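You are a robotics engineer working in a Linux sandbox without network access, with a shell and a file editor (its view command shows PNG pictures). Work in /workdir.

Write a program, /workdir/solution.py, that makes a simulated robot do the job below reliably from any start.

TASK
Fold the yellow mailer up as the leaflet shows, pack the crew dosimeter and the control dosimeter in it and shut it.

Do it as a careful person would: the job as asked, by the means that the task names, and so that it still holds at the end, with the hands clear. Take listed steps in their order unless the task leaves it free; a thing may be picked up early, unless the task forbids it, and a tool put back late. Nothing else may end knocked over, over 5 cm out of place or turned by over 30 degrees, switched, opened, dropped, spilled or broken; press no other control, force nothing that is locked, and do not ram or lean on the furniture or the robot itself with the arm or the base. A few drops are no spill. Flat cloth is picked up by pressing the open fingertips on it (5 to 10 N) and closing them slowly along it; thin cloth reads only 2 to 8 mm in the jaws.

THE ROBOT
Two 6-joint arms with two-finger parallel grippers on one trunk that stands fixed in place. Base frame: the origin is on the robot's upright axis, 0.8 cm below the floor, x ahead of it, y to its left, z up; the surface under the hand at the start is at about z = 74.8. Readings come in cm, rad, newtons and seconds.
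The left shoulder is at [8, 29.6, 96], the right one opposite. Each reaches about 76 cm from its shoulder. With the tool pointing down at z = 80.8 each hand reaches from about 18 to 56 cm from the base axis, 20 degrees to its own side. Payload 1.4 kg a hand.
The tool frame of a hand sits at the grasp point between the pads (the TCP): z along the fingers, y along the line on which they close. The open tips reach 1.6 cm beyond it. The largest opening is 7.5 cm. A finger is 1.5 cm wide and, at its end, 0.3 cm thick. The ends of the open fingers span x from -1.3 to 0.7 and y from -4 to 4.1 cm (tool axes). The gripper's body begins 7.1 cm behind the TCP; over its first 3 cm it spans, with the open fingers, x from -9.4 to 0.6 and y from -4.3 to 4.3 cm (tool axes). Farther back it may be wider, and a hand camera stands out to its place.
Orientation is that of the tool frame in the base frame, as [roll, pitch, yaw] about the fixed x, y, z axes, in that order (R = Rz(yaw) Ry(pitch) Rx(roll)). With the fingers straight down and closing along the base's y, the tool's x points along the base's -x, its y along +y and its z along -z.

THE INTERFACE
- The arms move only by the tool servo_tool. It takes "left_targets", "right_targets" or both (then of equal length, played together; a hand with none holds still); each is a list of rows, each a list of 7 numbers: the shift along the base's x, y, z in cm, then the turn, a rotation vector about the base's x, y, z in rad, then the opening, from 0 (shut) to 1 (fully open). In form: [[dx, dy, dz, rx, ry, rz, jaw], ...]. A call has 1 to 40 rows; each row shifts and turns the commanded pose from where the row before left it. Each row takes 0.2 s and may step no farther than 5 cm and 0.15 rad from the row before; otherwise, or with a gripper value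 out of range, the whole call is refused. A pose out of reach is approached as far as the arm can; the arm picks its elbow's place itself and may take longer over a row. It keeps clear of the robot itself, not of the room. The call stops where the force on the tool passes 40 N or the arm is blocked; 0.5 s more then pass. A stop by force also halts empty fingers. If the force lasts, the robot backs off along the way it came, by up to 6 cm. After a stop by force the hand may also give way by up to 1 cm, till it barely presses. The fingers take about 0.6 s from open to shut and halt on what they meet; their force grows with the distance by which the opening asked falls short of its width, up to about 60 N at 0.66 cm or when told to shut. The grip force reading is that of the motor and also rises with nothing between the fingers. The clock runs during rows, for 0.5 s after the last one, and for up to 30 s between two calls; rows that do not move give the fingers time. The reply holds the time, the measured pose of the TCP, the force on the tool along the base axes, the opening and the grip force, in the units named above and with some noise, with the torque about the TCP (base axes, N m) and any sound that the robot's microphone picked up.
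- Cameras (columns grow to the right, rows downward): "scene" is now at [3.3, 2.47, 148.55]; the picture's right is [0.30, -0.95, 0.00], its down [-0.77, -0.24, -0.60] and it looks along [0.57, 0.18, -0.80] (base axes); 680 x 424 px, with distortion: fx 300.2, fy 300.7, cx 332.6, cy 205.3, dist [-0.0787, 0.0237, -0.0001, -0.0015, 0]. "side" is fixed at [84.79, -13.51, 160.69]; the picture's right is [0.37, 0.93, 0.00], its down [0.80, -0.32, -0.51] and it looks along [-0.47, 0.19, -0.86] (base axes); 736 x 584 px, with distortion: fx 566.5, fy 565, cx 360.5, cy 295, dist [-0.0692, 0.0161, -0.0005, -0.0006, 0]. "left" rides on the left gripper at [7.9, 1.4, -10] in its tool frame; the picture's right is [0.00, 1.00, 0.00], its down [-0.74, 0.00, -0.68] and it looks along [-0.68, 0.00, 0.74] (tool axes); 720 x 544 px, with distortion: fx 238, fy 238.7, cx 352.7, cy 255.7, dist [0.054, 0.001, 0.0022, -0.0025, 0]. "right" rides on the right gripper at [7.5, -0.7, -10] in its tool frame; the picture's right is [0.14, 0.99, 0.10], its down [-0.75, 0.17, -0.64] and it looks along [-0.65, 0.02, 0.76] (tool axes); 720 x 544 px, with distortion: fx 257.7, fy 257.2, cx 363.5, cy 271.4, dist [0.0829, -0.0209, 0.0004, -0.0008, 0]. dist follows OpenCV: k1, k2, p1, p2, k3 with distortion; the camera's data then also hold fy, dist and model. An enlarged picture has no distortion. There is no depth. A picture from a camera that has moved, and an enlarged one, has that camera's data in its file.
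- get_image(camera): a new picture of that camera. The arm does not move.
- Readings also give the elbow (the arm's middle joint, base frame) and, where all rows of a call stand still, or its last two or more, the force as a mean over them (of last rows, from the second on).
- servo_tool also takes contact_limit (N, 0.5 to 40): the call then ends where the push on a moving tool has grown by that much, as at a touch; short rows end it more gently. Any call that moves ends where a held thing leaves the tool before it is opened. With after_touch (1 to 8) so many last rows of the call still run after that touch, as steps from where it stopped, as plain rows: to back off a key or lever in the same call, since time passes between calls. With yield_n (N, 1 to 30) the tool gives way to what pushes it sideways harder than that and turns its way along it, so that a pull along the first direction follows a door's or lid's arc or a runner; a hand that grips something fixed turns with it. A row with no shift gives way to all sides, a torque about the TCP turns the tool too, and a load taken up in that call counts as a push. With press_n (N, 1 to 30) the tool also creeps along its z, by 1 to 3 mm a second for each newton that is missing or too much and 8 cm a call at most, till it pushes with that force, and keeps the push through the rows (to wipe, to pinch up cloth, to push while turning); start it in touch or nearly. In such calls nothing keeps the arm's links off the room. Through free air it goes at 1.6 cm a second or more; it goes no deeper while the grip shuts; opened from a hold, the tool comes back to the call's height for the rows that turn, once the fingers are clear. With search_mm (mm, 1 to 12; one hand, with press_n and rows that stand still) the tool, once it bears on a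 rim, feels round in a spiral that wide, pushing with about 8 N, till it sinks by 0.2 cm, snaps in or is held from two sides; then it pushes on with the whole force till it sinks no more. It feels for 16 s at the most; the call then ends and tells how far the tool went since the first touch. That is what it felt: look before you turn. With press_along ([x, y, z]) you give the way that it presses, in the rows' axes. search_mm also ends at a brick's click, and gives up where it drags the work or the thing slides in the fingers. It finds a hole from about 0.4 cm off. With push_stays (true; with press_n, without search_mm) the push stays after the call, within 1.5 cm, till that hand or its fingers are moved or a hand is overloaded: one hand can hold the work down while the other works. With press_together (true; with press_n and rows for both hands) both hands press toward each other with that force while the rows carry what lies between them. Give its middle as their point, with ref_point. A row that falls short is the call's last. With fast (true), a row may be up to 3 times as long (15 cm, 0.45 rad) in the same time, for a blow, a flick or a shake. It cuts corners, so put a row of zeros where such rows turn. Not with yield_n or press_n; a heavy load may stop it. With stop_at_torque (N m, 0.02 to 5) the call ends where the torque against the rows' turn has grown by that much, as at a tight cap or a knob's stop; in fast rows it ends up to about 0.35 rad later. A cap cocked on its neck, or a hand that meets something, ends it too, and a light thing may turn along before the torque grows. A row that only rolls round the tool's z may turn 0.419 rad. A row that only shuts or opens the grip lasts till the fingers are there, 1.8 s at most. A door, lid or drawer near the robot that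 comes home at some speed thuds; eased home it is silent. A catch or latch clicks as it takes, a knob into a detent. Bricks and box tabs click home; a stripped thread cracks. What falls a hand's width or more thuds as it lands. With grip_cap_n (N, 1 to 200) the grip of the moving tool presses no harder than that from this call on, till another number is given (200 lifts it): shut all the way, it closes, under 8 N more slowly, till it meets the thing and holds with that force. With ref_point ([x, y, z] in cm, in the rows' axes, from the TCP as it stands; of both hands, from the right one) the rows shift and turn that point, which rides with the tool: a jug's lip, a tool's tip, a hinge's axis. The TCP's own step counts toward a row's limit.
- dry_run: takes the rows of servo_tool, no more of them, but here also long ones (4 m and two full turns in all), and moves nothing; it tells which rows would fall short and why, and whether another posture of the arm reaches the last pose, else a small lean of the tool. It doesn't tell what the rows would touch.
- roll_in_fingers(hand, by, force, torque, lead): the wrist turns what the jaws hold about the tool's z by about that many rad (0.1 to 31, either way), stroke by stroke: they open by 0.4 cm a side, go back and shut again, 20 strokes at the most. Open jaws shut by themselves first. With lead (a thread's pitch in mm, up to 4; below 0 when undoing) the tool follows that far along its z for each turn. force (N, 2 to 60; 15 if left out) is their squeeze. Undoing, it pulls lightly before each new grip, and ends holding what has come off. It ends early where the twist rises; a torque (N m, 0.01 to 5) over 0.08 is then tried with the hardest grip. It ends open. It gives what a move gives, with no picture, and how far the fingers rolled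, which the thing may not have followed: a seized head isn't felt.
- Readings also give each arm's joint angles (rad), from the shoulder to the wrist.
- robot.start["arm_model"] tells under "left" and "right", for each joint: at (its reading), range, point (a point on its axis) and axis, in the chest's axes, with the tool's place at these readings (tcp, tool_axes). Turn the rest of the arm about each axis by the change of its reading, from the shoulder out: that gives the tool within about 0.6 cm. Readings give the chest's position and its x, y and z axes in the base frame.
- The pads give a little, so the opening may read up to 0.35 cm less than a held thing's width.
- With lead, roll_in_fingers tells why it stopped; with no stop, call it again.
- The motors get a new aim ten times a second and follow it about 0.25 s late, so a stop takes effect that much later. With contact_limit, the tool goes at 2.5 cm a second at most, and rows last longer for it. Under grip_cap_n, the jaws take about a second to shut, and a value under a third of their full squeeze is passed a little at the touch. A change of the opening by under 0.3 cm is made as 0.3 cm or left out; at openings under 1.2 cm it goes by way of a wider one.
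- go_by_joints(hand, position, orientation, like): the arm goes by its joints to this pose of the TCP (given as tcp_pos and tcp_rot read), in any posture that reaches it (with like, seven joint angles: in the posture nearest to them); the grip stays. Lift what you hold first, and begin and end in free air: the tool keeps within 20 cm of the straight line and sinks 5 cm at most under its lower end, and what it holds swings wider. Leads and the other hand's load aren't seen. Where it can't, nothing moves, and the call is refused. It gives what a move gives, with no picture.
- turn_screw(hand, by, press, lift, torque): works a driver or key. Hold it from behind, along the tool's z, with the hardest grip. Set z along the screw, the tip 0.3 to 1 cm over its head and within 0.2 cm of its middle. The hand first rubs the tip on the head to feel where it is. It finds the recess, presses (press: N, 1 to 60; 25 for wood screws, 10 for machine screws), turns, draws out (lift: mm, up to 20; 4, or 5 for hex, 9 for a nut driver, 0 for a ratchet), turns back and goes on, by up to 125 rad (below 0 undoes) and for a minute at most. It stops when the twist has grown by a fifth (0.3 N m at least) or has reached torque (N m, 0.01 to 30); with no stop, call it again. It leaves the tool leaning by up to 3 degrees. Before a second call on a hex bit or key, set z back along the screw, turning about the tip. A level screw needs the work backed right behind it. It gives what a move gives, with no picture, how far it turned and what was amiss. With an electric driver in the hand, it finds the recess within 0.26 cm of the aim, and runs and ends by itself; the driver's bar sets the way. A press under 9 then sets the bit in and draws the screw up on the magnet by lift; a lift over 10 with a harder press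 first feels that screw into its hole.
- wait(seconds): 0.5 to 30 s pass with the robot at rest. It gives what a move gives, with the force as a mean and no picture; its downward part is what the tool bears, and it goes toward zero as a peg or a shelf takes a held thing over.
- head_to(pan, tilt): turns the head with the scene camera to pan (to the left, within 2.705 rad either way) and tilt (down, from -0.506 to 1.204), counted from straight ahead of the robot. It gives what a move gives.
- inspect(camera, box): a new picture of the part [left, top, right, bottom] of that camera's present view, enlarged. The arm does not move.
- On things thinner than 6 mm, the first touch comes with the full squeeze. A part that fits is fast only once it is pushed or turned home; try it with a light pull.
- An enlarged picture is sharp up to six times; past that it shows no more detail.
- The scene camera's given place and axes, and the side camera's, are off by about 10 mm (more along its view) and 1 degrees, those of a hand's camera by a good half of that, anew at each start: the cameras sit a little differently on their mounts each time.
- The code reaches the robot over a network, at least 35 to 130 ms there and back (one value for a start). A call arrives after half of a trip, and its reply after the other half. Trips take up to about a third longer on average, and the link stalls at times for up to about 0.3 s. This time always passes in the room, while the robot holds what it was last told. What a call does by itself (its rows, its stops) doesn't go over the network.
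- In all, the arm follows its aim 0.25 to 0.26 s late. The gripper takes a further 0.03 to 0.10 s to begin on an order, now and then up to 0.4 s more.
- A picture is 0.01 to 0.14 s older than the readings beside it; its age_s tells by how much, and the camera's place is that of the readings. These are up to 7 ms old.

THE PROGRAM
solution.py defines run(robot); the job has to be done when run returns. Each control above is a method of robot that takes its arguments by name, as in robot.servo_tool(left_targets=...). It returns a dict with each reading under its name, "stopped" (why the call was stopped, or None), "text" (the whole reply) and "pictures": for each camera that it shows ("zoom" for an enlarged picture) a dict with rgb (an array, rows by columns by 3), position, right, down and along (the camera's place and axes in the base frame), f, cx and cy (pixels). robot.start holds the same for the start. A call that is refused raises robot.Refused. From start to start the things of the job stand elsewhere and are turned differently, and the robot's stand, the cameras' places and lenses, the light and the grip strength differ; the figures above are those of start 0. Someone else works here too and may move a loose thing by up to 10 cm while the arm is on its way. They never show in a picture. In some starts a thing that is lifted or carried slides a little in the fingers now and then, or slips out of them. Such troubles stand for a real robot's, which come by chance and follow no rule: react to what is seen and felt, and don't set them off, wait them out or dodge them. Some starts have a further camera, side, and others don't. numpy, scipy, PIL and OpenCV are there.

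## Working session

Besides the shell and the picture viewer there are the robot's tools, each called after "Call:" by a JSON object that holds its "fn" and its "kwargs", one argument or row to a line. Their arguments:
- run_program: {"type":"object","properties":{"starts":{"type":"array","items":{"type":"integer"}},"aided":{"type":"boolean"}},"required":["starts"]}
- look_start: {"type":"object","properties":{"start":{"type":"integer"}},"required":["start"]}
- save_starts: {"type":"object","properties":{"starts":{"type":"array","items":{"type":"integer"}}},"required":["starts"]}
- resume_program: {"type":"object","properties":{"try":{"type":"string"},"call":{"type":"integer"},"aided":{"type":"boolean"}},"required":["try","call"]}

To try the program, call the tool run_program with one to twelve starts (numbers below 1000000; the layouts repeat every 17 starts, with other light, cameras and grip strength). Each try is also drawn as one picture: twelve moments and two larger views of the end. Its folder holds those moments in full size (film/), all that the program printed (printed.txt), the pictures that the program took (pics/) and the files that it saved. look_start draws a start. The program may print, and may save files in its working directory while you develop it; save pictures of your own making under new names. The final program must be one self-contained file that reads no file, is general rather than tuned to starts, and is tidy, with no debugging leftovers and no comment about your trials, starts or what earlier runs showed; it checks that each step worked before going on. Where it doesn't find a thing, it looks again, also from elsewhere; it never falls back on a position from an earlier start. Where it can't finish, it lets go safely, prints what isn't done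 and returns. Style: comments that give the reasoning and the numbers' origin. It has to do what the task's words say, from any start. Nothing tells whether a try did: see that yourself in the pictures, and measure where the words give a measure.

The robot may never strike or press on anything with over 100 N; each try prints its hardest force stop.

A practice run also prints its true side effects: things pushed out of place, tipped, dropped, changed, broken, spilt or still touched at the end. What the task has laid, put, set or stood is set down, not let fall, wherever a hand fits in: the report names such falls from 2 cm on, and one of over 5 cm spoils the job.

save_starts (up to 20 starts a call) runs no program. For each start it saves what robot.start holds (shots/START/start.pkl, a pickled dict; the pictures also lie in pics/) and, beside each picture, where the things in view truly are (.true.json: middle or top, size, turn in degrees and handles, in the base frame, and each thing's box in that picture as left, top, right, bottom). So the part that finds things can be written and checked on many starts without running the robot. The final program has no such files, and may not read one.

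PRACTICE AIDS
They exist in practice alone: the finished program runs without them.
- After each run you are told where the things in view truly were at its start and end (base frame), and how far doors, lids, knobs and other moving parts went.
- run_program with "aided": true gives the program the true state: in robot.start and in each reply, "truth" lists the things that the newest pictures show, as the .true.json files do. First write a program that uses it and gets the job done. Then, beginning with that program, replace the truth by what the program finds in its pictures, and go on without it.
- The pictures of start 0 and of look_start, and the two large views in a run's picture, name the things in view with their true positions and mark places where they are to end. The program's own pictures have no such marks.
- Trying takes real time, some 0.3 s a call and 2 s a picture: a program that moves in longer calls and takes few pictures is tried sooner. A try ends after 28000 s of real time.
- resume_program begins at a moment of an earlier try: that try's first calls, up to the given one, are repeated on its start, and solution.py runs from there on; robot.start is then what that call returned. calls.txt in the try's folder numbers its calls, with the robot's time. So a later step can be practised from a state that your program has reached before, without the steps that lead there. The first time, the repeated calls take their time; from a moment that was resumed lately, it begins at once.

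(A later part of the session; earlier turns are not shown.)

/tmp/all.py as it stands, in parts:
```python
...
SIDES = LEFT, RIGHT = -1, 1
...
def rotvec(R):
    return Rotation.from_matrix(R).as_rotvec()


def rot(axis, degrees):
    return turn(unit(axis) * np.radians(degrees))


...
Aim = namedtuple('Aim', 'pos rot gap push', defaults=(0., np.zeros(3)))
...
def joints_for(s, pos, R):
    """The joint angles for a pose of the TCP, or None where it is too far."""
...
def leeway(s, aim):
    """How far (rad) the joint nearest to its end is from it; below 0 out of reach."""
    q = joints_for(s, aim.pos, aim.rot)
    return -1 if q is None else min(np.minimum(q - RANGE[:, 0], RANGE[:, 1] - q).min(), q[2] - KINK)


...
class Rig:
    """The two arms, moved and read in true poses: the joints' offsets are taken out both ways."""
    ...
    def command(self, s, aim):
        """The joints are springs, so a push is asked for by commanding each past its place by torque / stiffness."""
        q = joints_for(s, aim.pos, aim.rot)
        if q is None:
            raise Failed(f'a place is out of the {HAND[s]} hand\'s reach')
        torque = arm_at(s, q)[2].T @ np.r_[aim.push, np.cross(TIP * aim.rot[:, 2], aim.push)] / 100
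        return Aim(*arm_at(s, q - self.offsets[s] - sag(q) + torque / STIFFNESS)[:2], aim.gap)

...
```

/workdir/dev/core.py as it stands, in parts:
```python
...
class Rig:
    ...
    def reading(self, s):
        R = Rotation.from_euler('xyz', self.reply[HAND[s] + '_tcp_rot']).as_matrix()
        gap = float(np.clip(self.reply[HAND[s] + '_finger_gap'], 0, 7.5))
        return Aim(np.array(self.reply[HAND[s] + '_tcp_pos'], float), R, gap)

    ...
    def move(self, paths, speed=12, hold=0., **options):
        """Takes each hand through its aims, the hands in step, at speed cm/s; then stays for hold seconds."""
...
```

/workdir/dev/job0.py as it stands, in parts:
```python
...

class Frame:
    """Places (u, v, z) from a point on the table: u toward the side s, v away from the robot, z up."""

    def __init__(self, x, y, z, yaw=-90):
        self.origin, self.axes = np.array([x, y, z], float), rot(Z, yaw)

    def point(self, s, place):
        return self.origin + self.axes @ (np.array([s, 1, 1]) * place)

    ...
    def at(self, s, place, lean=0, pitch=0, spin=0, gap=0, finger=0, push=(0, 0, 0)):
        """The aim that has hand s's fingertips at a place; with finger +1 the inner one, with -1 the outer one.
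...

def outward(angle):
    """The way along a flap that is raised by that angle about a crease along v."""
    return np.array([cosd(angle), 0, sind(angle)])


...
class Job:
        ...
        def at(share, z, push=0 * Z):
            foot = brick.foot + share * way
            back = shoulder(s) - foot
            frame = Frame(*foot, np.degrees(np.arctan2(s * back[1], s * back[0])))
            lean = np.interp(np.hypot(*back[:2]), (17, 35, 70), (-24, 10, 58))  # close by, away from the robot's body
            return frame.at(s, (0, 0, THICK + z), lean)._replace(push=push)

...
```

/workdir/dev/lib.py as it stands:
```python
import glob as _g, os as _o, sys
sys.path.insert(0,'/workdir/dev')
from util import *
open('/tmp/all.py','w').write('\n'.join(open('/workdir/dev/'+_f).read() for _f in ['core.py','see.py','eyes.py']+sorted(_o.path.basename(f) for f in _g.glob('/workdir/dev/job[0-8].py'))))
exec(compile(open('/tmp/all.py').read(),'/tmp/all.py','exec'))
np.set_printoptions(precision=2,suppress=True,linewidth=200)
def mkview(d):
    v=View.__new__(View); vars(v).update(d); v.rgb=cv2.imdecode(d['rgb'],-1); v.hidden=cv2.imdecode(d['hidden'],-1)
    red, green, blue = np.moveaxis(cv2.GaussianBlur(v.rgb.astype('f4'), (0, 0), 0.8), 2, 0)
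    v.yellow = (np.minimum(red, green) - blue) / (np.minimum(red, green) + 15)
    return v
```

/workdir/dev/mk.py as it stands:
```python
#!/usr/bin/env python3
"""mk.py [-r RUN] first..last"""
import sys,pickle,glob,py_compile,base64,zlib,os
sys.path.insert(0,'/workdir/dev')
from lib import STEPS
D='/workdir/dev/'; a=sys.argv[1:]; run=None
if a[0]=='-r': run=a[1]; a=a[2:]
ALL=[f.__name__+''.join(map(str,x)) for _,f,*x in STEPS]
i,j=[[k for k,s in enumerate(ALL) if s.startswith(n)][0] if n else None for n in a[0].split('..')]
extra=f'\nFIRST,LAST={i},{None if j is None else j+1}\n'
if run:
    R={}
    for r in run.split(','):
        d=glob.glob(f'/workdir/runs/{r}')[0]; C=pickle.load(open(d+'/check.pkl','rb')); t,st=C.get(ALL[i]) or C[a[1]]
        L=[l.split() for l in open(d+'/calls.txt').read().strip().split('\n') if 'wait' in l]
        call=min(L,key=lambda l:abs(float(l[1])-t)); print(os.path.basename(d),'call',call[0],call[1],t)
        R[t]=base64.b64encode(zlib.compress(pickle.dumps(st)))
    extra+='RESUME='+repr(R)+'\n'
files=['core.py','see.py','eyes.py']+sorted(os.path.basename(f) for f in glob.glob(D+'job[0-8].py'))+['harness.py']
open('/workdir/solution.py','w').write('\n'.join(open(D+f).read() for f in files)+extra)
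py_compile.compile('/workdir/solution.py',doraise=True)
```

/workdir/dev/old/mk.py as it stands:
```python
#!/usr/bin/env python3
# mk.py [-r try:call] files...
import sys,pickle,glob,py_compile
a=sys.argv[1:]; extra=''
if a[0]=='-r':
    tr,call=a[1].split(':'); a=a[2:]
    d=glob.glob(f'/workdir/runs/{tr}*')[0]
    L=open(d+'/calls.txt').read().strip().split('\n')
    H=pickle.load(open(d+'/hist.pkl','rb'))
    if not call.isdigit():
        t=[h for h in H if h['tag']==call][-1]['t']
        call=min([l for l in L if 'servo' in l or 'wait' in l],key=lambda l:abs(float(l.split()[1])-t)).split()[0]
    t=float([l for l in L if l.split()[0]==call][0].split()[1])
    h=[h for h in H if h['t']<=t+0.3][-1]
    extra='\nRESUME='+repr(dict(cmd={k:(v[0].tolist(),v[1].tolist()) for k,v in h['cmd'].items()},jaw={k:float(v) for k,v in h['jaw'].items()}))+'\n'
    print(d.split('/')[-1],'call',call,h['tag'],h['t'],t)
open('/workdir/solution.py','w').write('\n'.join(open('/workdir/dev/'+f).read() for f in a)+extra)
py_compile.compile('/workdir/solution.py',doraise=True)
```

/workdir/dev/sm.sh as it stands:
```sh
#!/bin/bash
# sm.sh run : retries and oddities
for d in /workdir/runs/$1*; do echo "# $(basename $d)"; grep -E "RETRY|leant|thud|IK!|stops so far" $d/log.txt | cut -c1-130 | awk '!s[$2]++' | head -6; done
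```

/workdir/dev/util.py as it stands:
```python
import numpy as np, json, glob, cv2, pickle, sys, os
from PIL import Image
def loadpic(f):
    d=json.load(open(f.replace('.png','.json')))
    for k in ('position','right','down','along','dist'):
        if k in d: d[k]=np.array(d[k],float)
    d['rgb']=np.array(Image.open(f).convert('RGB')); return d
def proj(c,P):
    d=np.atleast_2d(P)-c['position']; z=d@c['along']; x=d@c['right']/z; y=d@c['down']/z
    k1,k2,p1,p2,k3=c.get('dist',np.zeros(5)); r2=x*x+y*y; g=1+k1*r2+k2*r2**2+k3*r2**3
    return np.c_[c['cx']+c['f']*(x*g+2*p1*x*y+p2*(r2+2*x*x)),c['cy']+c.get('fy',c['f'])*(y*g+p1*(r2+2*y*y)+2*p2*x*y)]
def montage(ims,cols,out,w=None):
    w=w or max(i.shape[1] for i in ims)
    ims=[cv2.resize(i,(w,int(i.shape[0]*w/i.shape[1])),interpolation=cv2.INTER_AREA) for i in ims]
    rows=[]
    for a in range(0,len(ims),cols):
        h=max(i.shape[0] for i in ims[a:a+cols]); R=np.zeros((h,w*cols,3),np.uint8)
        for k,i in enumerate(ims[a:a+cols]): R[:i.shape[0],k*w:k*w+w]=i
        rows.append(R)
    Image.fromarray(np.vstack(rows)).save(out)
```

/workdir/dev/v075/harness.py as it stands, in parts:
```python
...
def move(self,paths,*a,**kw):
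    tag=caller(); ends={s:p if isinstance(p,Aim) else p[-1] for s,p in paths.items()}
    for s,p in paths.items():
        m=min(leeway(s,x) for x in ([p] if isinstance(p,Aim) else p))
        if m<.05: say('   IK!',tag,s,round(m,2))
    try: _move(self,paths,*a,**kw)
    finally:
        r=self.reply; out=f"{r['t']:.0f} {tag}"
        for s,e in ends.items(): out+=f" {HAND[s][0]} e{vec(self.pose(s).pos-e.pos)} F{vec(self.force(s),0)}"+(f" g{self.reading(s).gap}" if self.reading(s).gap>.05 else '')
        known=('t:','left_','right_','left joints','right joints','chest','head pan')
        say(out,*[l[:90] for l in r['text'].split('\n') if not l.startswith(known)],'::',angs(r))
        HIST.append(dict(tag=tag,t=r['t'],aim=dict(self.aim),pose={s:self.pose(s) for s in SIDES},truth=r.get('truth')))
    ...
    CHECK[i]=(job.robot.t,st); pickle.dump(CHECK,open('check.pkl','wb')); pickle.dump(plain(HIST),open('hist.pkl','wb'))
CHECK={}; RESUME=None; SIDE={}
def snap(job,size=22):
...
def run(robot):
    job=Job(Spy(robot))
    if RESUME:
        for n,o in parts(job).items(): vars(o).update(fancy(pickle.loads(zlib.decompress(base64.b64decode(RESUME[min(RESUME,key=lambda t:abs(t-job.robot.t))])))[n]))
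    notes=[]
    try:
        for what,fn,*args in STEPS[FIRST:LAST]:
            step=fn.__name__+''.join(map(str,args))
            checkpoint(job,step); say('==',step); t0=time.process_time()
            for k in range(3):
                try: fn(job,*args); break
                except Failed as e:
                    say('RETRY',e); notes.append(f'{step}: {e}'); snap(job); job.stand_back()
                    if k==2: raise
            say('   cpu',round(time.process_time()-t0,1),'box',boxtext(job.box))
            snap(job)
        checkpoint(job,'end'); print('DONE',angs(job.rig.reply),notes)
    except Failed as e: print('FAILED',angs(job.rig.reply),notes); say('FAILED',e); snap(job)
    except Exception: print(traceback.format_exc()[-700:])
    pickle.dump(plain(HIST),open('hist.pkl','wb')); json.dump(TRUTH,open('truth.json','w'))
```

Call:
{"fn": "run_program", "kwargs": {
  "starts": [47,48,49,50],
  "aided": true
}}

```text
start 47: the program ran to its end; ended at 751 s after 372 calls; force stops 0; side effects: none; picture: runs/077_start47/film.png
truly, at the start (base frame, cm): yellow mailer middle [39.2, -14.1, 75.0], turned -97.0 degrees; crew dosimeter middle [53.0, -32.5, 75.8], turned -120.0 degrees; yellow mailer inside top [39.6, -14.1, 75.1], turned -97.0 degrees; control dosimeter middle [36.0, 25.2, 75.8], turned -134.0 degrees; yellow mailer left front ear middle [31.9, -1.9, 75.0], turned to -0.0 degrees (shut 90.0, open 0.0); yellow mailer left inner wall middle [41.4, 2.8, 75.0], turned to 0.0 degrees (shut 90.0, open 0.0); yellow mailer left wall top middle [41.0, 0.0, 75.0], turned to 0.0 degrees (shut 90.0, open 0.0); yellow mailer left outer wall middle [40.6, -2.8, 75.0], turned to 0.0 degrees (shut 90.0, open 0.0); yellow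 mailer front wall middle [30.4, -12.9, 75.0], turned to 0.0 degrees (shut 90.0, open 0.0); yellow mailer left back ear middle [49.3, -4.1, 75.0], turned to 0.0 degrees (shut 90.0, open 0.0); yellow mailer back wall middle [48.0, -15.2, 75.0], turned to -0.0 degrees (shut 90.0, open 0.0); yellow mailer right inner wall middle [36.9, -31.0, 75.0], turned to 0.0 degrees (shut 90.0, open 0.0); yellow mailer right front ear middle [29.0, -24.0, 75.0], turned to -0.0 degrees (shut 90.0, open 0.0); yellow mailer right wall top middle [37.3, -28.1, 75.0], turned to 0.0 degrees (shut 90.0, open 0.0); yellow mailer right outer wall middle [37.7, -25.3, 75.0], turned to 0.0 degrees (shut 90.0, open 0.0); yellow mailer left lid wing middle [58.2, -6.7, 75.0], turned to 0.0 degrees (shut 90.0, open 0.0)
truly, at the end (base frame, cm): yellow mailer middle [38.5, -1.5, 75.0], turned -91.0 degrees; crew dosimeter middle [37.7, -4.4, 76.0], turned 178.0 degrees; yellow mailer inside top [38.9, -1.5, 75.1], turned -91.0 degrees; control dosimeter middle [38.3, 1.5, 76.0], turned 178.0 degrees; yellow mailer left wall top middle [38.7, 6.9, 80.3], turned to 87.5 degrees (shut 90.0, open 0.0); yellow mailer left front ear middle [35.1, 7.0, 77.6], turned to 89.5 degrees (shut 90.0, open 0.0); yellow mailer left outer wall middle [38.7, 7.2, 77.7], turned to 89.5 degrees (shut 90.0, open 0.0); yellow mailer left inner wall middle [38.6, 6.7, 77.7], turned to 92.4 degrees (shut 90.0, open 0.0); yellow mailer right front ear middle [34.7, -9.8, 77.6], turned to 89.5 degrees (shut 90.0, open 0.0); yellow mailer right wall top middle [38.3, -9.9, 80.3], turned to 89.6 degrees (shut 90.0, open 0.0); yellow mailer left lid wing middle [38.5, 6.3, 78.1], turned to 91.3 degrees (shut 90.0, open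 0.0)
truly, parts that move: yellow mailer left front ear turns from 90 (shut) to 0 (open) degrees: -0 at the start, -0 to 159.3 on the way, 89.5 at the end; yellow mailer left inner wall turns from 90 (shut) to 0 (open) degrees: 0 at the start, -0.2 to 117.1 on the way, 92.4 at the end; yellow mailer left wall top turns from 90 (shut) to 0 (open) degrees: 0 at the start, -0.2 to 103 on the way, 87.5 at the end; yellow mailer left outer wall turns from 90 (shut) to 0 (open) degrees: 0 at the start, 0 to 90.5 on the way, 89.5 at the end; yellow mailer front wall turns from 90 (shut) to 0 (open) degrees: 0 at the start, 0 to 120.3 on the way, 89.4 at the end; yellow mailer left back ear turns from 90 (shut) to 0 (open) degrees: 0 at the start, -11.6 to 154.1 on the way, 89.6 at the end; yellow mailer back wall turns from 90 (shut) to 0 (open) degrees: -0 at the start, -0.1 to 146 on the way, 90.8 at the end; yellow mailer right inner wall turns from 90 (shut) to 0 (open) degrees: 0 at the start, -0.4 to 107.1 on the way, 89.6 at the end
DONE [38.5 -1.5 75.0] -91/0 lfe=90 lO=90 lT=88 lI=92 lW=91 rfe=90 rT=90 []

start 48: the program ran to its end; ended at 615 s after 314 calls; force stops 0; side effects: none; picture: runs/077_start48/film.png
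truly, at the start (base frame, cm): yellow mailer middle [43.7, -9.5, 73.9], turned -57.0 degrees; crew dosimeter middle [67.0, -20.6, 74.6], turned -28.0 degrees; yellow mailer inside top [44.1, -9.3, 74.0], turned -57.0 degrees; control dosimeter middle [37.9, 23.4, 74.6], turned -160.0 degrees; yellow mailer left inner wall middle [34.0, 5.3, 73.9], turned to 0.0 degrees (shut 90.0, open 0.0); yellow mailer left wall top middle [35.7, 2.8, 73.9], turned to 0.0 degrees (shut 90.0, open 0.0); yellow mailer front wall middle [36.5, -14.3, 73.9], turned to 0.0 degrees (shut 90.0, open 0.0); yellow mailer left outer wall middle [37.3, 0.3, 73.9], turned to -0.0 degrees (shut 90.0, open 0.0); yellow mailer right front ear middle [42.7, -23.6, 73.9], turned to -0.0 degrees (shut 90.0, open 0.0); yellow mailer left front ear middle [30.4, -4.8, 73.9], turned to -0.0 degrees (shut 90.0, open 0.0); yellow mailer left back ear middle [44.8, 4.6, 73.9], turned to 0.0 degrees (shut 90.0, open 0.0); yellow mailer right outer wall middle [50.2, -19.3, 73.9], turned to -0.0 degrees (shut 90.0, open 0.0); yellow mailer right wall top middle [51.8, -21.8, 73.9], turned to 0.0 degrees (shut 90.0, open 0.0); yellow mailer right inner wall middle [53.5, -24.3, 73.9], turned to 0.0 degrees (shut 90.0, open 0.0); yellow mailer left lid wing middle [53.0, 8.7, 73.9], turned to 0.0 degrees (shut 90.0, open 0.0); yellow mailer back wall middle [51.1, -4.7, 73.9], turned to -0.0 degrees (shut 90.0, open 0.0)
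truly, at the end (base frame, cm): yellow mailer middle [38.7, 1.5, 73.9], turned -87.0 degrees; crew dosimeter middle [68.7, -24.2, 74.6], turned -32.0 degrees; yellow mailer inside top [39.1, 1.5, 74.0], turned -87.0 degrees; control dosimeter middle [56.6, 25.9, 74.6], turned -153.0 degrees; yellow mailer left lid wing middle [44.3, 12.0, 85.6], turned to -0.2 degrees (shut 90.0, open 0.0); yellow mailer left wall top middle [38.2, 10.1, 79.5], turned to 87.9 degrees (shut 90.0, open 0.0); yellow mailer right lid wing middle [45.5, -8.3, 85.6], turned to 0.0 degrees (shut 90.0, open 0.0); yellow mailer left front ear middle [34.9, 9.9, 76.5], turned to 89.5 degrees (shut 90.0, open 0.0); yellow mailer right wall top middle [39.2, -7.2, 79.4], turned to 94.7 degrees (shut 90.0, open 0.0); yellow mailer left outer wall middle [38.2, 10.3, 76.7], turned to 89.5 degrees (shut 90.0, open 0.0); yellow mailer right front ear middle [35.9, -7.4, 76.5], turned to 89.5 degrees (shut 90.0, open 0.0); yellow mailer left inner wall middle [38.2, 9.9, 76.7], turned to 92.0 degrees (shut 90.0, open 0.0); yellow mailer right outer wall middle [39.3, -7.4, 76.7], turned to 89.5 degrees (shut 90.0, open 0.0); yellow mailer left back ear middle [41.6, 10.3, 76.5], turned to 89.5 degrees (shut 90.0, open 0.0); yellow mailer right inner wall middle [39.2, -6.9, 76.7], turned to 84.5 degrees (shut 90.0, open 0.0); yellow mailer right back ear middle [42.6, -7.0, 76.5], turned to 89.5 degrees (shut 90.0, open 0.0)
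truly, parts that move: yellow mailer left inner wall turns from 90 (shut) to 0 (open) degrees: 0 at the start, 0 to 107.2 on the way, 92 at the end; yellow mailer left wall top turns from 90 (shut) to 0 (open) degrees: 0 at the start, 0 to 103 on the way, 87.9 at the end; yellow mailer front wall turns from 90 (shut) to 0 (open) degrees: 0 at the start, 0 to 120.6 on the way, 89.9 at the end; yellow mailer left outer wall turns from 90 (shut) to 0 (open) degrees: -0 at the start, -2.1 to 90.5 on the way, 89.5 at the end; yellow mailer right front ear turns from 90 (shut) to 0 (open) degrees: -0 at the start, -0 to 158.5 on the way, 89.5 at the end; yellow mailer left front ear turns from 90 (shut) to 0 (open) degrees: -0 at the start, -0 to 163.9 on the way, 89.5 at the end; yellow mailer left back ear turns from 90 (shut) to 0 (open) degrees: 0 at the start, -9.9 to 149 on the way, 89.5 at the end; yellow mailer right outer wall turns from 90 (shut) to 0 (open) degrees: -0 at the start, -0 to 90.5 on the way, 89.5 at the end
FAILED [38.7 1.5 73.9] -87/0 lfe=90 lbe=90 lO=90 lT=88 lI=92 rfe=90 rbe=90 rO=90 rT=95 rI=84 ['roll_side1: a move fell short (out of reach)', 'roll_side1: a move fell short (out of reach)', 'roll_side1: a move fell short (out of reach)']

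start 49: the program ran to its end; ended at 742 s after 355 calls; force stops 0; side effects: none; picture: runs/077_start49/film.png
truly, at the start (base frame, cm): yellow mailer middle [52.3, -7.7, 74.0], turned 119.0 degrees; crew dosimeter middle [38.6, -32.8, 74.8], turned 124.0 degrees; yellow mailer inside top [52.0, -7.9, 74.1], turned 119.0 degrees; control dosimeter middle [65.8, 23.3, 74.8], turned -32.0 degrees; yellow mailer tuck flap middle [31.2, -19.3, 74.0], turned to -0.0 degrees (shut 90.0, open 0.0); yellow mailer lid middle [38.0, -15.6, 74.0], turned to -0.0 degrees (shut 90.0, open 0.0); yellow mailer left lid wing middle [42.4, -24.1, 74.0], turned to 0.0 degrees (shut 90.0, open 0.0); yellow mailer right lid wing middle [33.2, -7.2, 74.0], turned to 0.0 degrees (shut 90.0, open 0.0); yellow mailer back wall middle [45.1, -11.7, 74.0], turned to -0.0 degrees (shut 90.0, open 0.0); yellow mailer left back ear middle [50.4, -21.0, 74.0], turned to 0.0 degrees (shut 90.0, open 0.0); yellow mailer right back ear middle [40.0, -2.2, 74.0], turned to 0.0 degrees (shut 90.0, open 0.0); yellow mailer left outer wall middle [57.7, -17.5, 74.0], turned to -0.0 degrees (shut 90.0, open 0.0); yellow mailer left wall top middle [59.0, -20.0, 74.0], turned to 0.0 degrees (shut 90.0, open 0.0); yellow mailer left inner wall middle [60.3, -22.4, 74.0], turned to 0.0 degrees (shut 90.0, open 0.0); yellow mailer right outer wall middle [46.9, 2.1, 74.0], turned to -0.0 degrees (shut 90.0, open 0.0); yellow mailer right wall top middle [45.6, 4.5, 74.0], turned to 0.0 degrees (shut 90.0, open 0.0)
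truly, at the end (base frame, cm): yellow mailer middle [37.5, -0.3, 74.0], turned -88.0 degrees; crew dosimeter middle [36.8, -3.2, 75.0], turned -178.0 degrees; yellow mailer inside top [37.9, -0.3, 74.1], turned -88.0 degrees; control dosimeter middle [37.1, 2.4, 75.0], turned 1.0 degrees; yellow mailer left wall top middle [37.2, 8.0, 79.2], turned to 85.7 degrees (shut 90.0, open 0.0); yellow mailer right wall top middle [37.7, -8.6, 79.2], turned to 87.2 degrees (shut 90.0, open 0.0); yellow mailer right front ear middle [34.6, -8.7, 76.5], turned to 89.5 degrees (shut 90.0, open 0.0); yellow mailer left front ear middle [34.1, 7.9, 76.5], turned to 89.5 degrees (shut 90.0, open 0.0)
truly, parts that move: yellow mailer tuck flap turns from 90 (shut) to 0 (open) degrees: -0 at the start, -18.1 to 132.9 on the way, 88.5 at the end; yellow mailer lid turns from 90 (shut) to 0 (open) degrees: -0 at the start, -38.1 to 91 on the way, 91 at the end; yellow mailer left lid wing turns from 90 (shut) to 0 (open) degrees: 0 at the start, -0.1 to 157.2 on the way, 93.7 at the end; yellow mailer right lid wing turns from 90 (shut) to 0 (open) degrees: 0 at the start, 0 to 157.4 on the way, 93.8 at the end; yellow mailer back wall turns from 90 (shut) to 0 (open) degrees: -0 at the start, -0.1 to 145.2 on the way, 91.1 at the end; yellow mailer left back ear turns from 90 (shut) to 0 (open) degrees: 0 at the start, -9.8 to 147.5 on the way, 89.5 at the end; yellow mailer right back ear turns from 90 (shut) to 0 (open) degrees: 0 at the start, -9.8 to 143.7 on the way, 89.5 at the end; yellow mailer left outer wall turns from 90 (shut) to 0 (open) degrees: -0 at the start, -0 to 90.6 on the way, 89.5 at the end
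DONE [37.5 -0.3 74.0] -88/0 lfe=90 lT=86 rfe=90 rT=87 []

start 50: the program ran to its end; ended at 748 s after 355 calls; force stops 0; side effects: none; picture: runs/077_start50/film.png
truly, at the start (base frame, cm): yellow mailer middle [46.5, -12.4, 73.5], turned -72.0 degrees; crew dosimeter middle [57.0, 13.3, 74.3], turned 167.0 degrees; yellow mailer inside top [46.9, -12.2, 73.6], turned -72.0 degrees; control dosimeter middle [61.3, -36.4, 74.3], turned 0.0 degrees; yellow mailer right front ear middle [41.9, -26.0, 73.5], turned to -0.0 degrees (shut 90.0, open 0.0); yellow mailer front wall middle [38.2, -15.1, 73.5], turned to 0.0 degrees (shut 90.0, open 0.0); yellow mailer right outer wall middle [50.2, -23.8, 73.5], turned to 0.0 degrees (shut 90.0, open 0.0); yellow mailer right wall top middle [51.2, -26.8, 73.5], turned to 0.0 degrees (shut 90.0, open 0.0); yellow mailer right inner wall middle [52.1, -29.7, 73.5], turned to 0.0 degrees (shut 90.0, open 0.0); yellow mailer left front ear middle [34.7, -4.0, 73.5], turned to -0.0 degrees (shut 90.0, open 0.0); yellow mailer left outer wall middle [42.8, -0.9, 73.5], turned to -0.0 degrees (shut 90.0, open 0.0); yellow mailer right back ear middle [58.3, -20.7, 73.5], turned to 0.0 degrees (shut 90.0, open 0.0); yellow mailer back wall middle [54.9, -9.6, 73.5], turned to -0.0 degrees (shut 90.0, open 0.0); yellow mailer left wall top middle [41.8, 2.0, 73.5], turned to 0.0 degrees (shut 90.0, open 0.0); yellow mailer left inner wall middle [40.9, 4.9, 73.5], turned to 0.0 degrees (shut 90.0, open 0.0); yellow mailer left back ear middle [51.1, 1.3, 73.5], turned to 0.0 degrees (shut 90.0, open 0.0)
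truly, at the end (base frame, cm): yellow mailer middle [39.7, -0.1, 73.5], turned -90.0 degrees; crew dosimeter middle [39.1, 3.0, 74.5], turned 178.0 degrees; yellow mailer inside top [40.1, -0.1, 73.6], turned -90.0 degrees; control dosimeter middle [38.9, -3.0, 74.5], turned 0.0 degrees; yellow mailer left wall top middle [39.7, 8.9, 79.2], turned to 86.9 degrees (shut 90.0, open 0.0); yellow mailer left front ear middle [36.3, 8.8, 76.2], turned to 89.5 degrees (shut 90.0, open 0.0); yellow mailer right wall top middle [39.7, -9.1, 79.2], turned to 87.4 degrees (shut 90.0, open 0.0)
truly, parts that move: yellow mailer right front ear turns from 90 (shut) to 0 (open) degrees: -0 at the start, -0 to 159.9 on the way, 89.5 at the end; yellow mailer front wall turns from 90 (shut) to 0 (open) degrees: 0 at the start, -0.3 to 113.1 on the way, 89.4 at the end; yellow mailer right outer wall turns from 90 (shut) to 0 (open) degrees: 0 at the start, 0 to 90.4 on the way, 89.6 at the end; yellow mailer right wall top turns from 90 (shut) to 0 (open) degrees: 0 at the start, 0 to 103.1 on the way, 87.4 at the end; yellow mailer right inner wall turns from 90 (shut) to 0 (open) degrees: 0 at the start, 0 to 109.9 on the way, 92.5 at the end; yellow mailer left front ear turns from 90 (shut) to 0 (open) degrees: -0 at the start, -0 to 159.1 on the way, 89.5 at the end; yellow mailer left outer wall turns from 90 (shut) to 0 (open) degrees: -0 at the start, -2.1 to 90.5 on the way, 89.5 at the end; yellow mailer right back ear turns from 90 (shut) to 0 (open) degrees: 0 at the start, -9.8 to 147.1 on the way, 89.5 at the end
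DONE [39.7 -0.1 73.5] -90/0 lfe=90 lT=87 rT=87 []
```

```bash
cd /workdir/dev; ./sm.sh 077; sed -n '/== roll_side1/,$p' ../runs/077_start48/log.txt | sed -E 's/ [lr]([fb]e)=(8[5-9]|9[0-6])//g; s/ l[OTI]=[0-9]+//g' | cut -c1-260 | head -34
```

```text
# 077_start47
# 077_start48
RETRY a move fell short (out of reach)
# 077_start49
# 077_start50
== roll_side1
443 roll_side:17 r e[0.1 0.1 0.2] F[-0 -0 0] :: [39.3 1.6 73.9] -87/0 F=89 B=87 rO=40 rT=13
445 roll_side:18 r e[-0.0 -0.3 -0.3] F[1 1 1] :: [39.3 1.6 73.9] -87/0 F=89 rO=82 rT=17 rI=3
448 roll_side:23 r e[-0.3 -0.0 0.0] F[0 0 1] g5.54 :: [39.3 1.6 73.9] -87/0 F=89 rO=89 rT=76 rI=12
450 roll_side:24 r e[0.2 0.3 0.3] F[-0 -1 0] g3.28 :: [39.3 1.6 73.9] -87/0 F=89 B=87 rO=89 rT=100 rI=39
451 roll_side:30 r e[0.2 0.1 0.0] F[-0 -0 1] g2.27 :: [39.3 1.6 73.9] -87/0 F=89 B=87 rO=90 rT=103 rI=54
453 roll_side:31 r e[0.3 0.2 0.5] F[-1 -4 3] g0.83 :: [39.3 1.7 73.9] -86/0 F=89 rO=90 rT=73 rI=107
454 roll_side:34 r e[0.4 0.2 0.4] F[-0 0 4] g0.65 :: [39.4 1.7 73.9] -86/0 F=89 rO=90 rT=71 rI=109
456 roll_side:34 r e[0.4 0.2 0.4] F[0 0 2] g0.61 :: [39.4 1.7 73.9] -86/0 F=89 rO=90 rT=71 rI=109
457 roll_side:37 r e[0.2 0.3 0.3] F[-1 -2 7] g0.68 :: [39.4 1.7 73.9] -86/0 F=89 rO=90 rT=76 rI=104
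458 roll_side:37 r e[0.2 0.3 0.3] F[-2 -5 10] g0.94 :: [39.4 1.7 73.9] -86/0 F=89 rO=90 rT=86 rI=94
460 roll_side:37 r e[0.2 0.2 0.3] F[-1 -4 10] g1.22 heard: click, click :: [39.4 1.7 73.9] -86/0 F=89 rO=90 rT=91 rI=90
461 roll_side:40 r e[-0.0 0.3 -0.3] F[-0 1 6] g0.68 :: [39.4 1.7 73.9] -86/0 F=90 B=89 rO=90 rT=91 rI=90
462 roll_side:42 r e[5.7 28.6 -11.7] F[1 2 0] g1.48 right hand out of reach, approached as far as the arm can: row 1 (row 1: the arm can't tak :: [39.4 1.7 73.9] -86/0 F=90 rO=90 rT=91 rI=90
RETRY a move fell short (out of reach)
468 withdraw:6 r e[-0.1 -0.0 0.0] F[-3 1 -0] :: [39.4 1.6 73.9] -86/0 F=90 B=89 rT=91 rI=90
473 withdraw:6 l e[0.3 -0.0 -0.1] F[-2 -1 -0] :: [39.4 1.6 73.9] -86/0 rO=90 rT=91 rI=90
   LOOK take_front:5 [316 415] [39.3 0.4 73.8] -89/0 F=82 B=89 tuck=2 rO=40 rT=14   TRUE [39.4 1.6 73.9] -86/0 rO=90 rT=91 rI=90
478 take_front:7 l e[0.1 0.1 0.3] F[-1 0 0] g5.0 :: [39.4 1.6 73.9] -86/0 F=90 B=89 rT=91 rI=90
481 pinch:1 l e[-0.3 0.1 0.1] F[-1 -0 -0] g0.14 :: [38.6 1.6 73.9] -86/0 F=90 B=89 rT=91 rI=90
482 take_front:12 l e[-0.2 0.2 0.0] F[-0 -0 0] g0.14 :: [38.8 1.3 73.9] -87/0 F=90 B=89 rT=91 rI=90
   LOOK take_front:13 [180 286] [38.8 0.1 73.8] -89/0 F=89 B=89 tuck=2 rO=40 rT=14   TRUE [38.8 1.3 73.9] -87/0 F=90 B=89 rT=91 rI=90
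485 roll_side:17 r e[0.1 -0.1 0.2] F[0 -1 2] :: [38.8 1.3 73.9] -87/0 F=90 B=89 rO=90 rT=91 rI=90
488 roll_side:18 r e[-0.1 -0.1 -0.1] F[0 0 0] :: [38.8 1.3 73.9] -87/0 F=90 rO=90 rT=91 rI=90
490 roll_side:23 r e[-0.9 -0.5 -0.6] F[-0 0 0] g5.54 :: [38.8 1.3 73.9] -87/0 F=90 rO=90 rT=91 rI=90
492 roll_side:24 r e[-0.2 -0.1 0.1] F[-2 -1 -1] g3.24 :: [38.8 1.3 73.9] -87/0 F=90 B=89 rO=90 rT=91 rI=90
493 roll_side:30 r e[-0.0 -0.1 0.0] F[1 2 -1] g2.41 :: [38.8 1.3 73.9] -87/0 F=90 rO=90 rT=91 rI=90
496 roll_side:31 r e[0.0 0.3 0.1] F[-1 -2 2] g0.83 :: [38.8 1.4 73.9] -86/0 F=90 rO=90 rT=91 rI=90
497 roll_side:34 r e[0.0 0.2 0.0] F[0 -2 4] g0.61 :: [38.8 1.4 73.9] -86/0 F=90 rO=90 rT=90 rI=90
499 roll_side:34 r e[-0.1 0.2 -0.1] F[0 3 0] g0.61 :: [38.8 1.4 73.9] -86/0 F=90 rO=90 rT=90 rI=91
500 roll_side:37 r e[-0.3 0.3 -0.1] F[0 -0 3] g0.68 :: [38.8 1.4 73.9] -86/0 F=90 rO=90 rT=90 rI=91
501 roll_side:37 r e[-0.2 0.3 -0.1] F[0 -4 5] g1.01 :: [38.8 1.4 73.9] -86/0 F=90 rO=90 rT=91 rI=90
503 roll_side:37 r e[-0.2 0.2 -0.2] F[0 -3 4] g1.33 :: [38.8 1.4 73.9] -86/0 F=90 rO=90 rT=91 rI=89
504 roll_side:37 r e[-0.3 0.3 -0.2] F[-0 -4 8] g1.37 :: [38.8 1.4 73.9] -86/0 F=90 rO=90 rT=91 rI=89
```

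```bash
cd /workdir/dev && grep "reach," ../runs/077_start48/log.txt | cut -c1-170; cat > /tmp/q.py <<'E'
from lib import *
for run in '077_start48','077_start47','077_start49','077_start50':
    H=pickle.load(open(f'/workdir/runs/{run}/hist.pkl','rb')); C=pickle.load(open(f'/workdir/runs/{run}/check.pkl','rb'))
    rig=Rig.__new__(Rig); rig.offsets=C['slide'][1]['rig']['offsets']
    for h in H:
        if h['tag']=='roll_side:40':
            for s in SIDES:
                a=Aim(*h['aim'][s][1:])
                if a.push[2]<-5: c=rig.command(s,a); print(run,round(h['t']),s,c.pos,joints_for(s,*c[:2]),round(leeway(s,c),2))
E
PYTHONPATH=. python3 /tmp/q.py; grep -rh "can't tak" ../runs/*/log.txt ../runs/*/printed.txt | cut -c1-250 | head
```

```text
462 roll_side:42 r e[5.7 28.6 -11.7] F[1 2 0] g1.48 right hand out of reach, approached as far as the arm can: row 1 (row 1: the arm can't tak :: [39.4 1.7 73.9] -86/0 F=
533 roll_side:42 r e[4.9 28.3 -11.8] F[0 -1 0] g1.55 right hand out of reach, approached as far as the arm can: row 1 (row 1: the arm can't tak :: [38.9 1.5 73.9] -86/0 F
604 roll_side:42 r e[4.7 28.4 -11.8] F[1 -0 1] g1.55 right hand out of reach, approached as far as the arm can: row 1 (row 1: the arm can't tak :: [38.8 1.5 73.9] -86/0 F
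14.9 hold above | l e[0. 0. 0.] F[-1.  0.  0.] g0.0 left hand out of reach, approached as far as the arm can: row 7 (row 7: the arm can't take :: [38.9, 0.1, 74.5] -105/0 
32.2 unhold | l e[0. 0. 0.] F[-0.  0. -1.] g0.0 left hand out of reach, approached as far as the arm can: row 9 (row 9: the arm can't take :: [39.1, -0.1, 74.5] -105/0 
22.3 above | r e[0. 0. 0.] F[-2. -1.  2.] g7.5 right hand out of reach, approached as far as the arm can: row 9 (row 9: the arm can't tak :: [36.8, 0.4, 74.5] -94/0 
23.9 push | r e[0. 0. 0.] F[ 1. -1.  0.] g7.5 right hand out of reach, approached as far as the arm can: row 5 (row 5: the arm can't tak :: [36.8, 0.4, 74.5] -94/0 
24.9 up | r e[0. 0. 0.] F[-2. -0.  1.] g7.5 right hand out of reach, approached as far as the arm can: row 2 (row 2: the arm can't tak :: [36.8, 0.4, 74.5] -94/0 
26.8 above | r e[0. 0. 0.] F[0. 1. 0.] g7.5 right hand out of reach, approached as far as the arm can: row 1 (row 1: the arm can't tak :: [36.8, 0.4, 74.5] -94/0 
28.1 push | r e[0. 0. 0.] F[ 0. -1.  3.] g7.5 right hand out of reach, approached as far as the arm can: row 4 (row 4: the arm can't tak :: [36.8, 0.4, 74.5] -94/0 
30.9 above | r e[0. 0. 0.] F[0. 0. 0.] g7.5 right hand out of reach, approached as far as the arm can: row 1 (row 1: the arm can't tak :: [36.8, 0.4, 74.5] -94/0 
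32.0 push | r e[0. 0. 0.] F[ 0.  0. -0.] g7.5 right hand out of reach, approached as far as the arm can: row 3 (row 3: the arm can't tak :: [36.8, 0.4, 74.5] -94/0 
33.0 up | r e[0. 0. 0.] F[-2. -1.  2.] g7.5 right hand out of reach, approached as far as the arm can: row 2 (row 2: the arm can't tak :: [36.8, 0.4, 74.5] -94/0 Traceback (most recent call last):
  File "/tmp/q.py", line 1, in <module>
    from lib import *
  File "/workdir/dev/lib.py", line 3, in <module>
    from util import *
  File "/workdir/dev/util.py", line 1, in <module>
    import numpy as np, json, glob, cv2, pickle, sys, os
ModuleNotFoundError: No module named 'cv2'
```

```bash
cd /workdir/dev && cp /tmp/q.py q.py && python3 q.py
```

```text
077_start48 401 -1 [35.44 10.82 76.06] [0.68 0.52 2.14 0.19 1.94 0.58] 0.91
077_start48 461 1 [35.86 -6.95 76.84] [0.76 0.52 2.13 0.11 1.96 0.59] 0.93
077_start48 532 1 [35.42 -7.28 76.87] [0.77 0.5  2.15 0.1  1.96 0.59] 0.9
077_start48 602 1 [35.16 -7.42 76.89] [0.77 0.5  2.16 0.1  1.96 0.6 ] 0.89
077_start47 415 -1 [35.6   5.51 78.27] [0.78 0.47 2.14 0.1  1.91 0.59] 0.91
077_start47 474 1 [ 35.81 -11.09  77.13] [0.68 0.51 2.09 0.28 1.95 0.6 ] 0.96
077_start49 390 -1 [35.82  7.95 76.6 ] [0.73 0.52 2.13 0.13 1.92 0.56] 0.93
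077_start49 451 1 [35.54 -9.47 76.3 ] [0.7  0.52 2.14 0.17 1.92 0.58] 0.92
077_start50 417 -1 [36.53  8.46 76.17] [0.72 0.54 2.12 0.12 1.96 0.57] 0.94
077_start50 478 1 [ 36.36 -10.09  75.69] [0.67 0.55 2.12 0.16 1.9  0.51] 0.94
```

```bash
cd /workdir/dev && sed -i 's/l\[:90\] for l/l.replace("out of reach, approached as far as the arm can","OOR")[:200] for l/' harness.py && cat > q.py <<'E'
from lib import *
for run in '077_start48',:
    H=pickle.load(open(f'/workdir/runs/{run}/hist.pkl','rb')); C=pickle.load(open(f'/workdir/runs/{run}/check.pkl','rb'))
    rig=Rig.__new__(Rig); rig.offsets=C['slide'][1]['rig']['offsets']
    for h,n in zip(H,H[1:]):
        if h['tag']=='roll_side:40' and h['t']>450:
            s=1; a=Aim(*h['aim'][s][1:]); c=rig.command(s,a)
            for x in h,n:
                p=rig.command(s,Aim(*x['pose'][s][1:])); print(round(x['t'],1),p.pos-c.pos,rotvec(p.rot@c.rot.T),p.gap, 'left',Aim(*x['pose'][-1][1:]).pos)
E
python3 q.py; grep -n -B2 -A2 " 46[12]\." ../runs/077_start48/calls.txt | head
```

```text
461.1 [1.78 1.44 1.47] [ 0.06 -0.08 -0.02] 0.68 left [33.23  5.51 78.16]
462.5 [1.94 1.44 1.59] [ 0.06 -0.08 -0.02] 1.48 left [33.24  5.51 78.16]
531.7 [1.58 1.47 1.33] [ 0.07 -0.06 -0.01] 0.65 left [32.76  5.52 78.24]
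533.4 [1.69 1.51 1.43] [ 0.07 -0.06 -0.02] 1.55 left [32.76  5.51 78.24]
602.1 [1.66 1.59 1.35] [ 0.06 -0.07 -0.01] 0.65 left [32.67  5.42 78.35]
603.5 [1.72 1.66 1.45] [ 0.07 -0.07 -0.01] 1.55 left [32.67  5.41 78.36]
225-225 458.5 s servo_tool
226-226 459.6 s servo_tool
227:227 461.1 s servo_tool
228:228 462.5 s servo_tool
229:229 462.6 s inspect
230-230 467.6 s servo_tool
231-231 468.4 s go_by_joints
```

```bash
cd /workdir/dev && sed -i 's/for k in range(3):/for k in range(NTRY):/; s/if k==2: raise/if k==NTRY-1: raise/; s/^CHECK={};/NTRY=3; CHECK={};/' harness.py && python3 mk.py -r 077_start48 roll_side1..roll_side1 && echo "NTRY=1" >> ../solution.py
```

```text
077_start48 call 215 440.0 440.0
```

Call:
{"fn": "resume_program", "kwargs": {
  "try": "077_start48",
  "call": 215,
  "aided": true
}}

```text
start 48: the program ran to its end; ended at 469 s after 18 calls; force stops 0; side effects: cm box front is still touched; picture: runs/078_start48/film.png
truly, at the start (base frame, cm): yellow mailer middle [43.7, -9.5, 73.9], turned -57.0 degrees; crew dosimeter middle [67.0, -20.6, 74.6], turned -28.0 degrees; yellow mailer inside top [44.1, -9.3, 74.0], turned -57.0 degrees; control dosimeter middle [37.9, 23.4, 74.6], turned -160.0 degrees; yellow mailer left inner wall middle [34.0, 5.3, 73.9], turned to 0.0 degrees (shut 90.0, open 0.0); yellow mailer left wall top middle [35.7, 2.8, 73.9], turned to 0.0 degrees (shut 90.0, open 0.0); yellow mailer front wall middle [36.5, -14.3, 73.9], turned to 0.0 degrees (shut 90.0, open 0.0); yellow mailer left outer wall middle [37.3, 0.3, 73.9], turned to -0.0 degrees (shut 90.0, open 0.0); yellow mailer right front ear middle [42.7, -23.6, 73.9], turned to -0.0 degrees (shut 90.0, open 0.0); yellow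 mailer left front ear middle [30.4, -4.8, 73.9], turned to -0.0 degrees (shut 90.0, open 0.0); yellow mailer left back ear middle [44.8, 4.6, 73.9], turned to 0.0 degrees (shut 90.0, open 0.0); yellow mailer right outer wall middle [50.2, -19.3, 73.9], turned to -0.0 degrees (shut 90.0, open 0.0); yellow mailer right wall top middle [51.8, -21.8, 73.9], turned to 0.0 degrees (shut 90.0, open 0.0); yellow mailer right inner wall middle [53.5, -24.3, 73.9], turned to 0.0 degrees (shut 90.0, open 0.0); yellow mailer left lid wing middle [53.0, 8.7, 73.9], turned to 0.0 degrees (shut 90.0, open 0.0); yellow mailer back wall middle [51.1, -4.7, 73.9], turned to -0.0 degrees (shut 90.0, open 0.0)
truly, at the end (base frame, cm): yellow mailer middle [39.4, 1.6, 73.9], turned -86.0 degrees; crew dosimeter middle [68.7, -24.2, 74.6], turned -32.0 degrees; yellow mailer inside top [39.8, 1.7, 74.0], turned -86.0 degrees; control dosimeter middle [56.6, 25.9, 74.6], turned -153.0 degrees; yellow mailer left front ear middle [35.5, 10.1, 76.5], turned to 89.5 degrees (shut 90.0, open 0.0); yellow mailer front wall middle [33.4, 1.3, 76.6], turned to 89.5 degrees (shut 90.0, open 0.0); yellow mailer left inner wall middle [38.8, 10.0, 76.7], turned to 92.2 degrees (shut 90.0, open 0.0); yellow mailer left wall top middle [38.8, 10.3, 79.5], turned to 88.1 degrees (shut 90.0, open 0.0); yellow mailer left outer wall middle [38.8, 10.5, 76.7], turned to 89.6 degrees (shut 90.0, open 0.0); yellow mailer left back ear middle [42.2, 10.5, 76.5], turned to 89.5 degrees (shut 90.0, open 0.0); yellow mailer back wall middle [45.4, 2.0, 76.7], turned to 89.2 degrees (shut 90.0, open 0.0); yellow mailer right front ear middle [36.5, -7.2, 76.5], turned to 89.5 degrees (shut 90.0, open 0.0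); yellow mailer left lid wing middle [45.0, 12.2, 85.6], turned to -0.2 degrees (shut 90.0, open 0.0); yellow mailer lid middle [45.6, 2.0, 85.3], turned to -1.2 degrees (shut 90.0, open 0.0); yellow mailer right inner wall middle [39.9, -6.8, 76.7], turned to 92.9 degrees (shut 90.0, open 0.0); yellow mailer right wall top middle [39.9, -7.0, 79.5], turned to 87.6 degrees (shut 90.0, open 0.0)
truly, parts that move: yellow mailer left inner wall turns from 90 (shut) to 0 (open) degrees: 0 at the start, 0 to 107.2 on the way, 92.2 at the end; yellow mailer left wall top turns from 90 (shut) to 0 (open) degrees: 0 at the start, 0 to 103 on the way, 88.1 at the end; yellow mailer front wall turns from 90 (shut) to 0 (open) degrees: 0 at the start, 0 to 120.6 on the way, 89.5 at the end; yellow mailer left outer wall turns from 90 (shut) to 0 (open) degrees: -0 at the start, -2.1 to 90.5 on the way, 89.6 at the end; yellow mailer right front ear turns from 90 (shut) to 0 (open) degrees: -0 at the start, -0 to 158.5 on the way, 89.5 at the end; yellow mailer left front ear turns from 90 (shut) to 0 (open) degrees: -0 at the start, -0 to 163.9 on the way, 89.5 at the end; yellow mailer left back ear turns from 90 (shut) to 0 (open) degrees: 0 at the start, -9.9 to 149 on the way, 89.5 at the end; yellow mailer right outer wall turns from 90 (shut) to 0 (open) degrees: -0 at the start, -0 to 90.5 on the way, 90.4 at the end
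DONE [39.4 1.6 73.9] -86/0 F=90 B=89 lfe=90 lbe=90 lO=90 lT=88 lI=92 rfe=90 rT=88 rI=93 []
```

```bash
cd /workdir/dev && tail -7 ../runs/078_start48/log.txt | cut -c1-100; python3 -c "import lib"; cat core.py > ../solution.py; python3 - <<'E' >> ../solution.py
s=open('job0.py').read(); print(s[s.index('class Frame'):s.index('def outward')])
E
cat >> ../solution.py <<'E'
def run(robot):
    np.set_printoptions(precision=2,suppress=True)
    rig=Rig(robot); f=Frame(33,-8,74.8); s=1
    rig.move({s:f.at(s,(0,0,4),-4,32)})
    for force in 4,5,6,7,8,10,13:
        a=f.at(s,(0,0,0),-4,32,push=-force*Z)
        rig.move({s:a},speed=4); e=np.linalg.norm(rig.reading(s).pos-rig.sent[s].pos),np.linalg.norm(rotvec(rig.reading(s).rot@rig.sent[s].rot.T))
        try: rig.move({s:[a._replace(gap=1.5),f.at(s,(0,0,1),-4,32)]})
        except Failed: print([l for l in rig.reply['text'].split('\n') if 'reach' in l])
        print(force,np.array(e))
E
```

```text
459 roll_side:37 r e[0.2 0.3 0.3] F[-1 -2 6] g0.68 :: [39.4 1.7 73.9] -86/0 F=89 lfe=90 lbe=90 lO=90
460 roll_side:37 r e[0.2 0.2 0.3] F[-1 -3 8] g0.97 :: [39.4 1.7 73.9] -86/0 F=89 lfe=90 lbe=90 lO=90
462 roll_side:37 r e[0.2 0.2 0.3] F[-0 -4 8] g1.22 heard: click, click :: [39.4 1.7 73.9] -86/0 F=89
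463 roll_side:40 r e[0.2 0.2 -0.1] F[0 -0 6] g0.68 :: [39.4 1.7 73.9] -86/0 F=89 lfe=90 lbe=90 lO=90
468 roll_side:42 r e[-0.0 -0.2 0.1] F[0 -0 -0] :: [39.4 1.6 73.9] -86/0 F=90 B=89 lfe=90 lbe=90 lO=9
   LOOK roll_side:43 [275 290] [39.3 0.4 73.8] -89/0 F=86 B=89 lfe=88 lbe=91 lO=89 lT=90 lI=90 rfe=8
   cpu 0.3 box [39.3 0.4 73.8] -89/0 F=86 B=89 lfe=88 lbe=91 lO=89 lT=90 lI=90 rfe=88 rbe=95 rO=90 r
```

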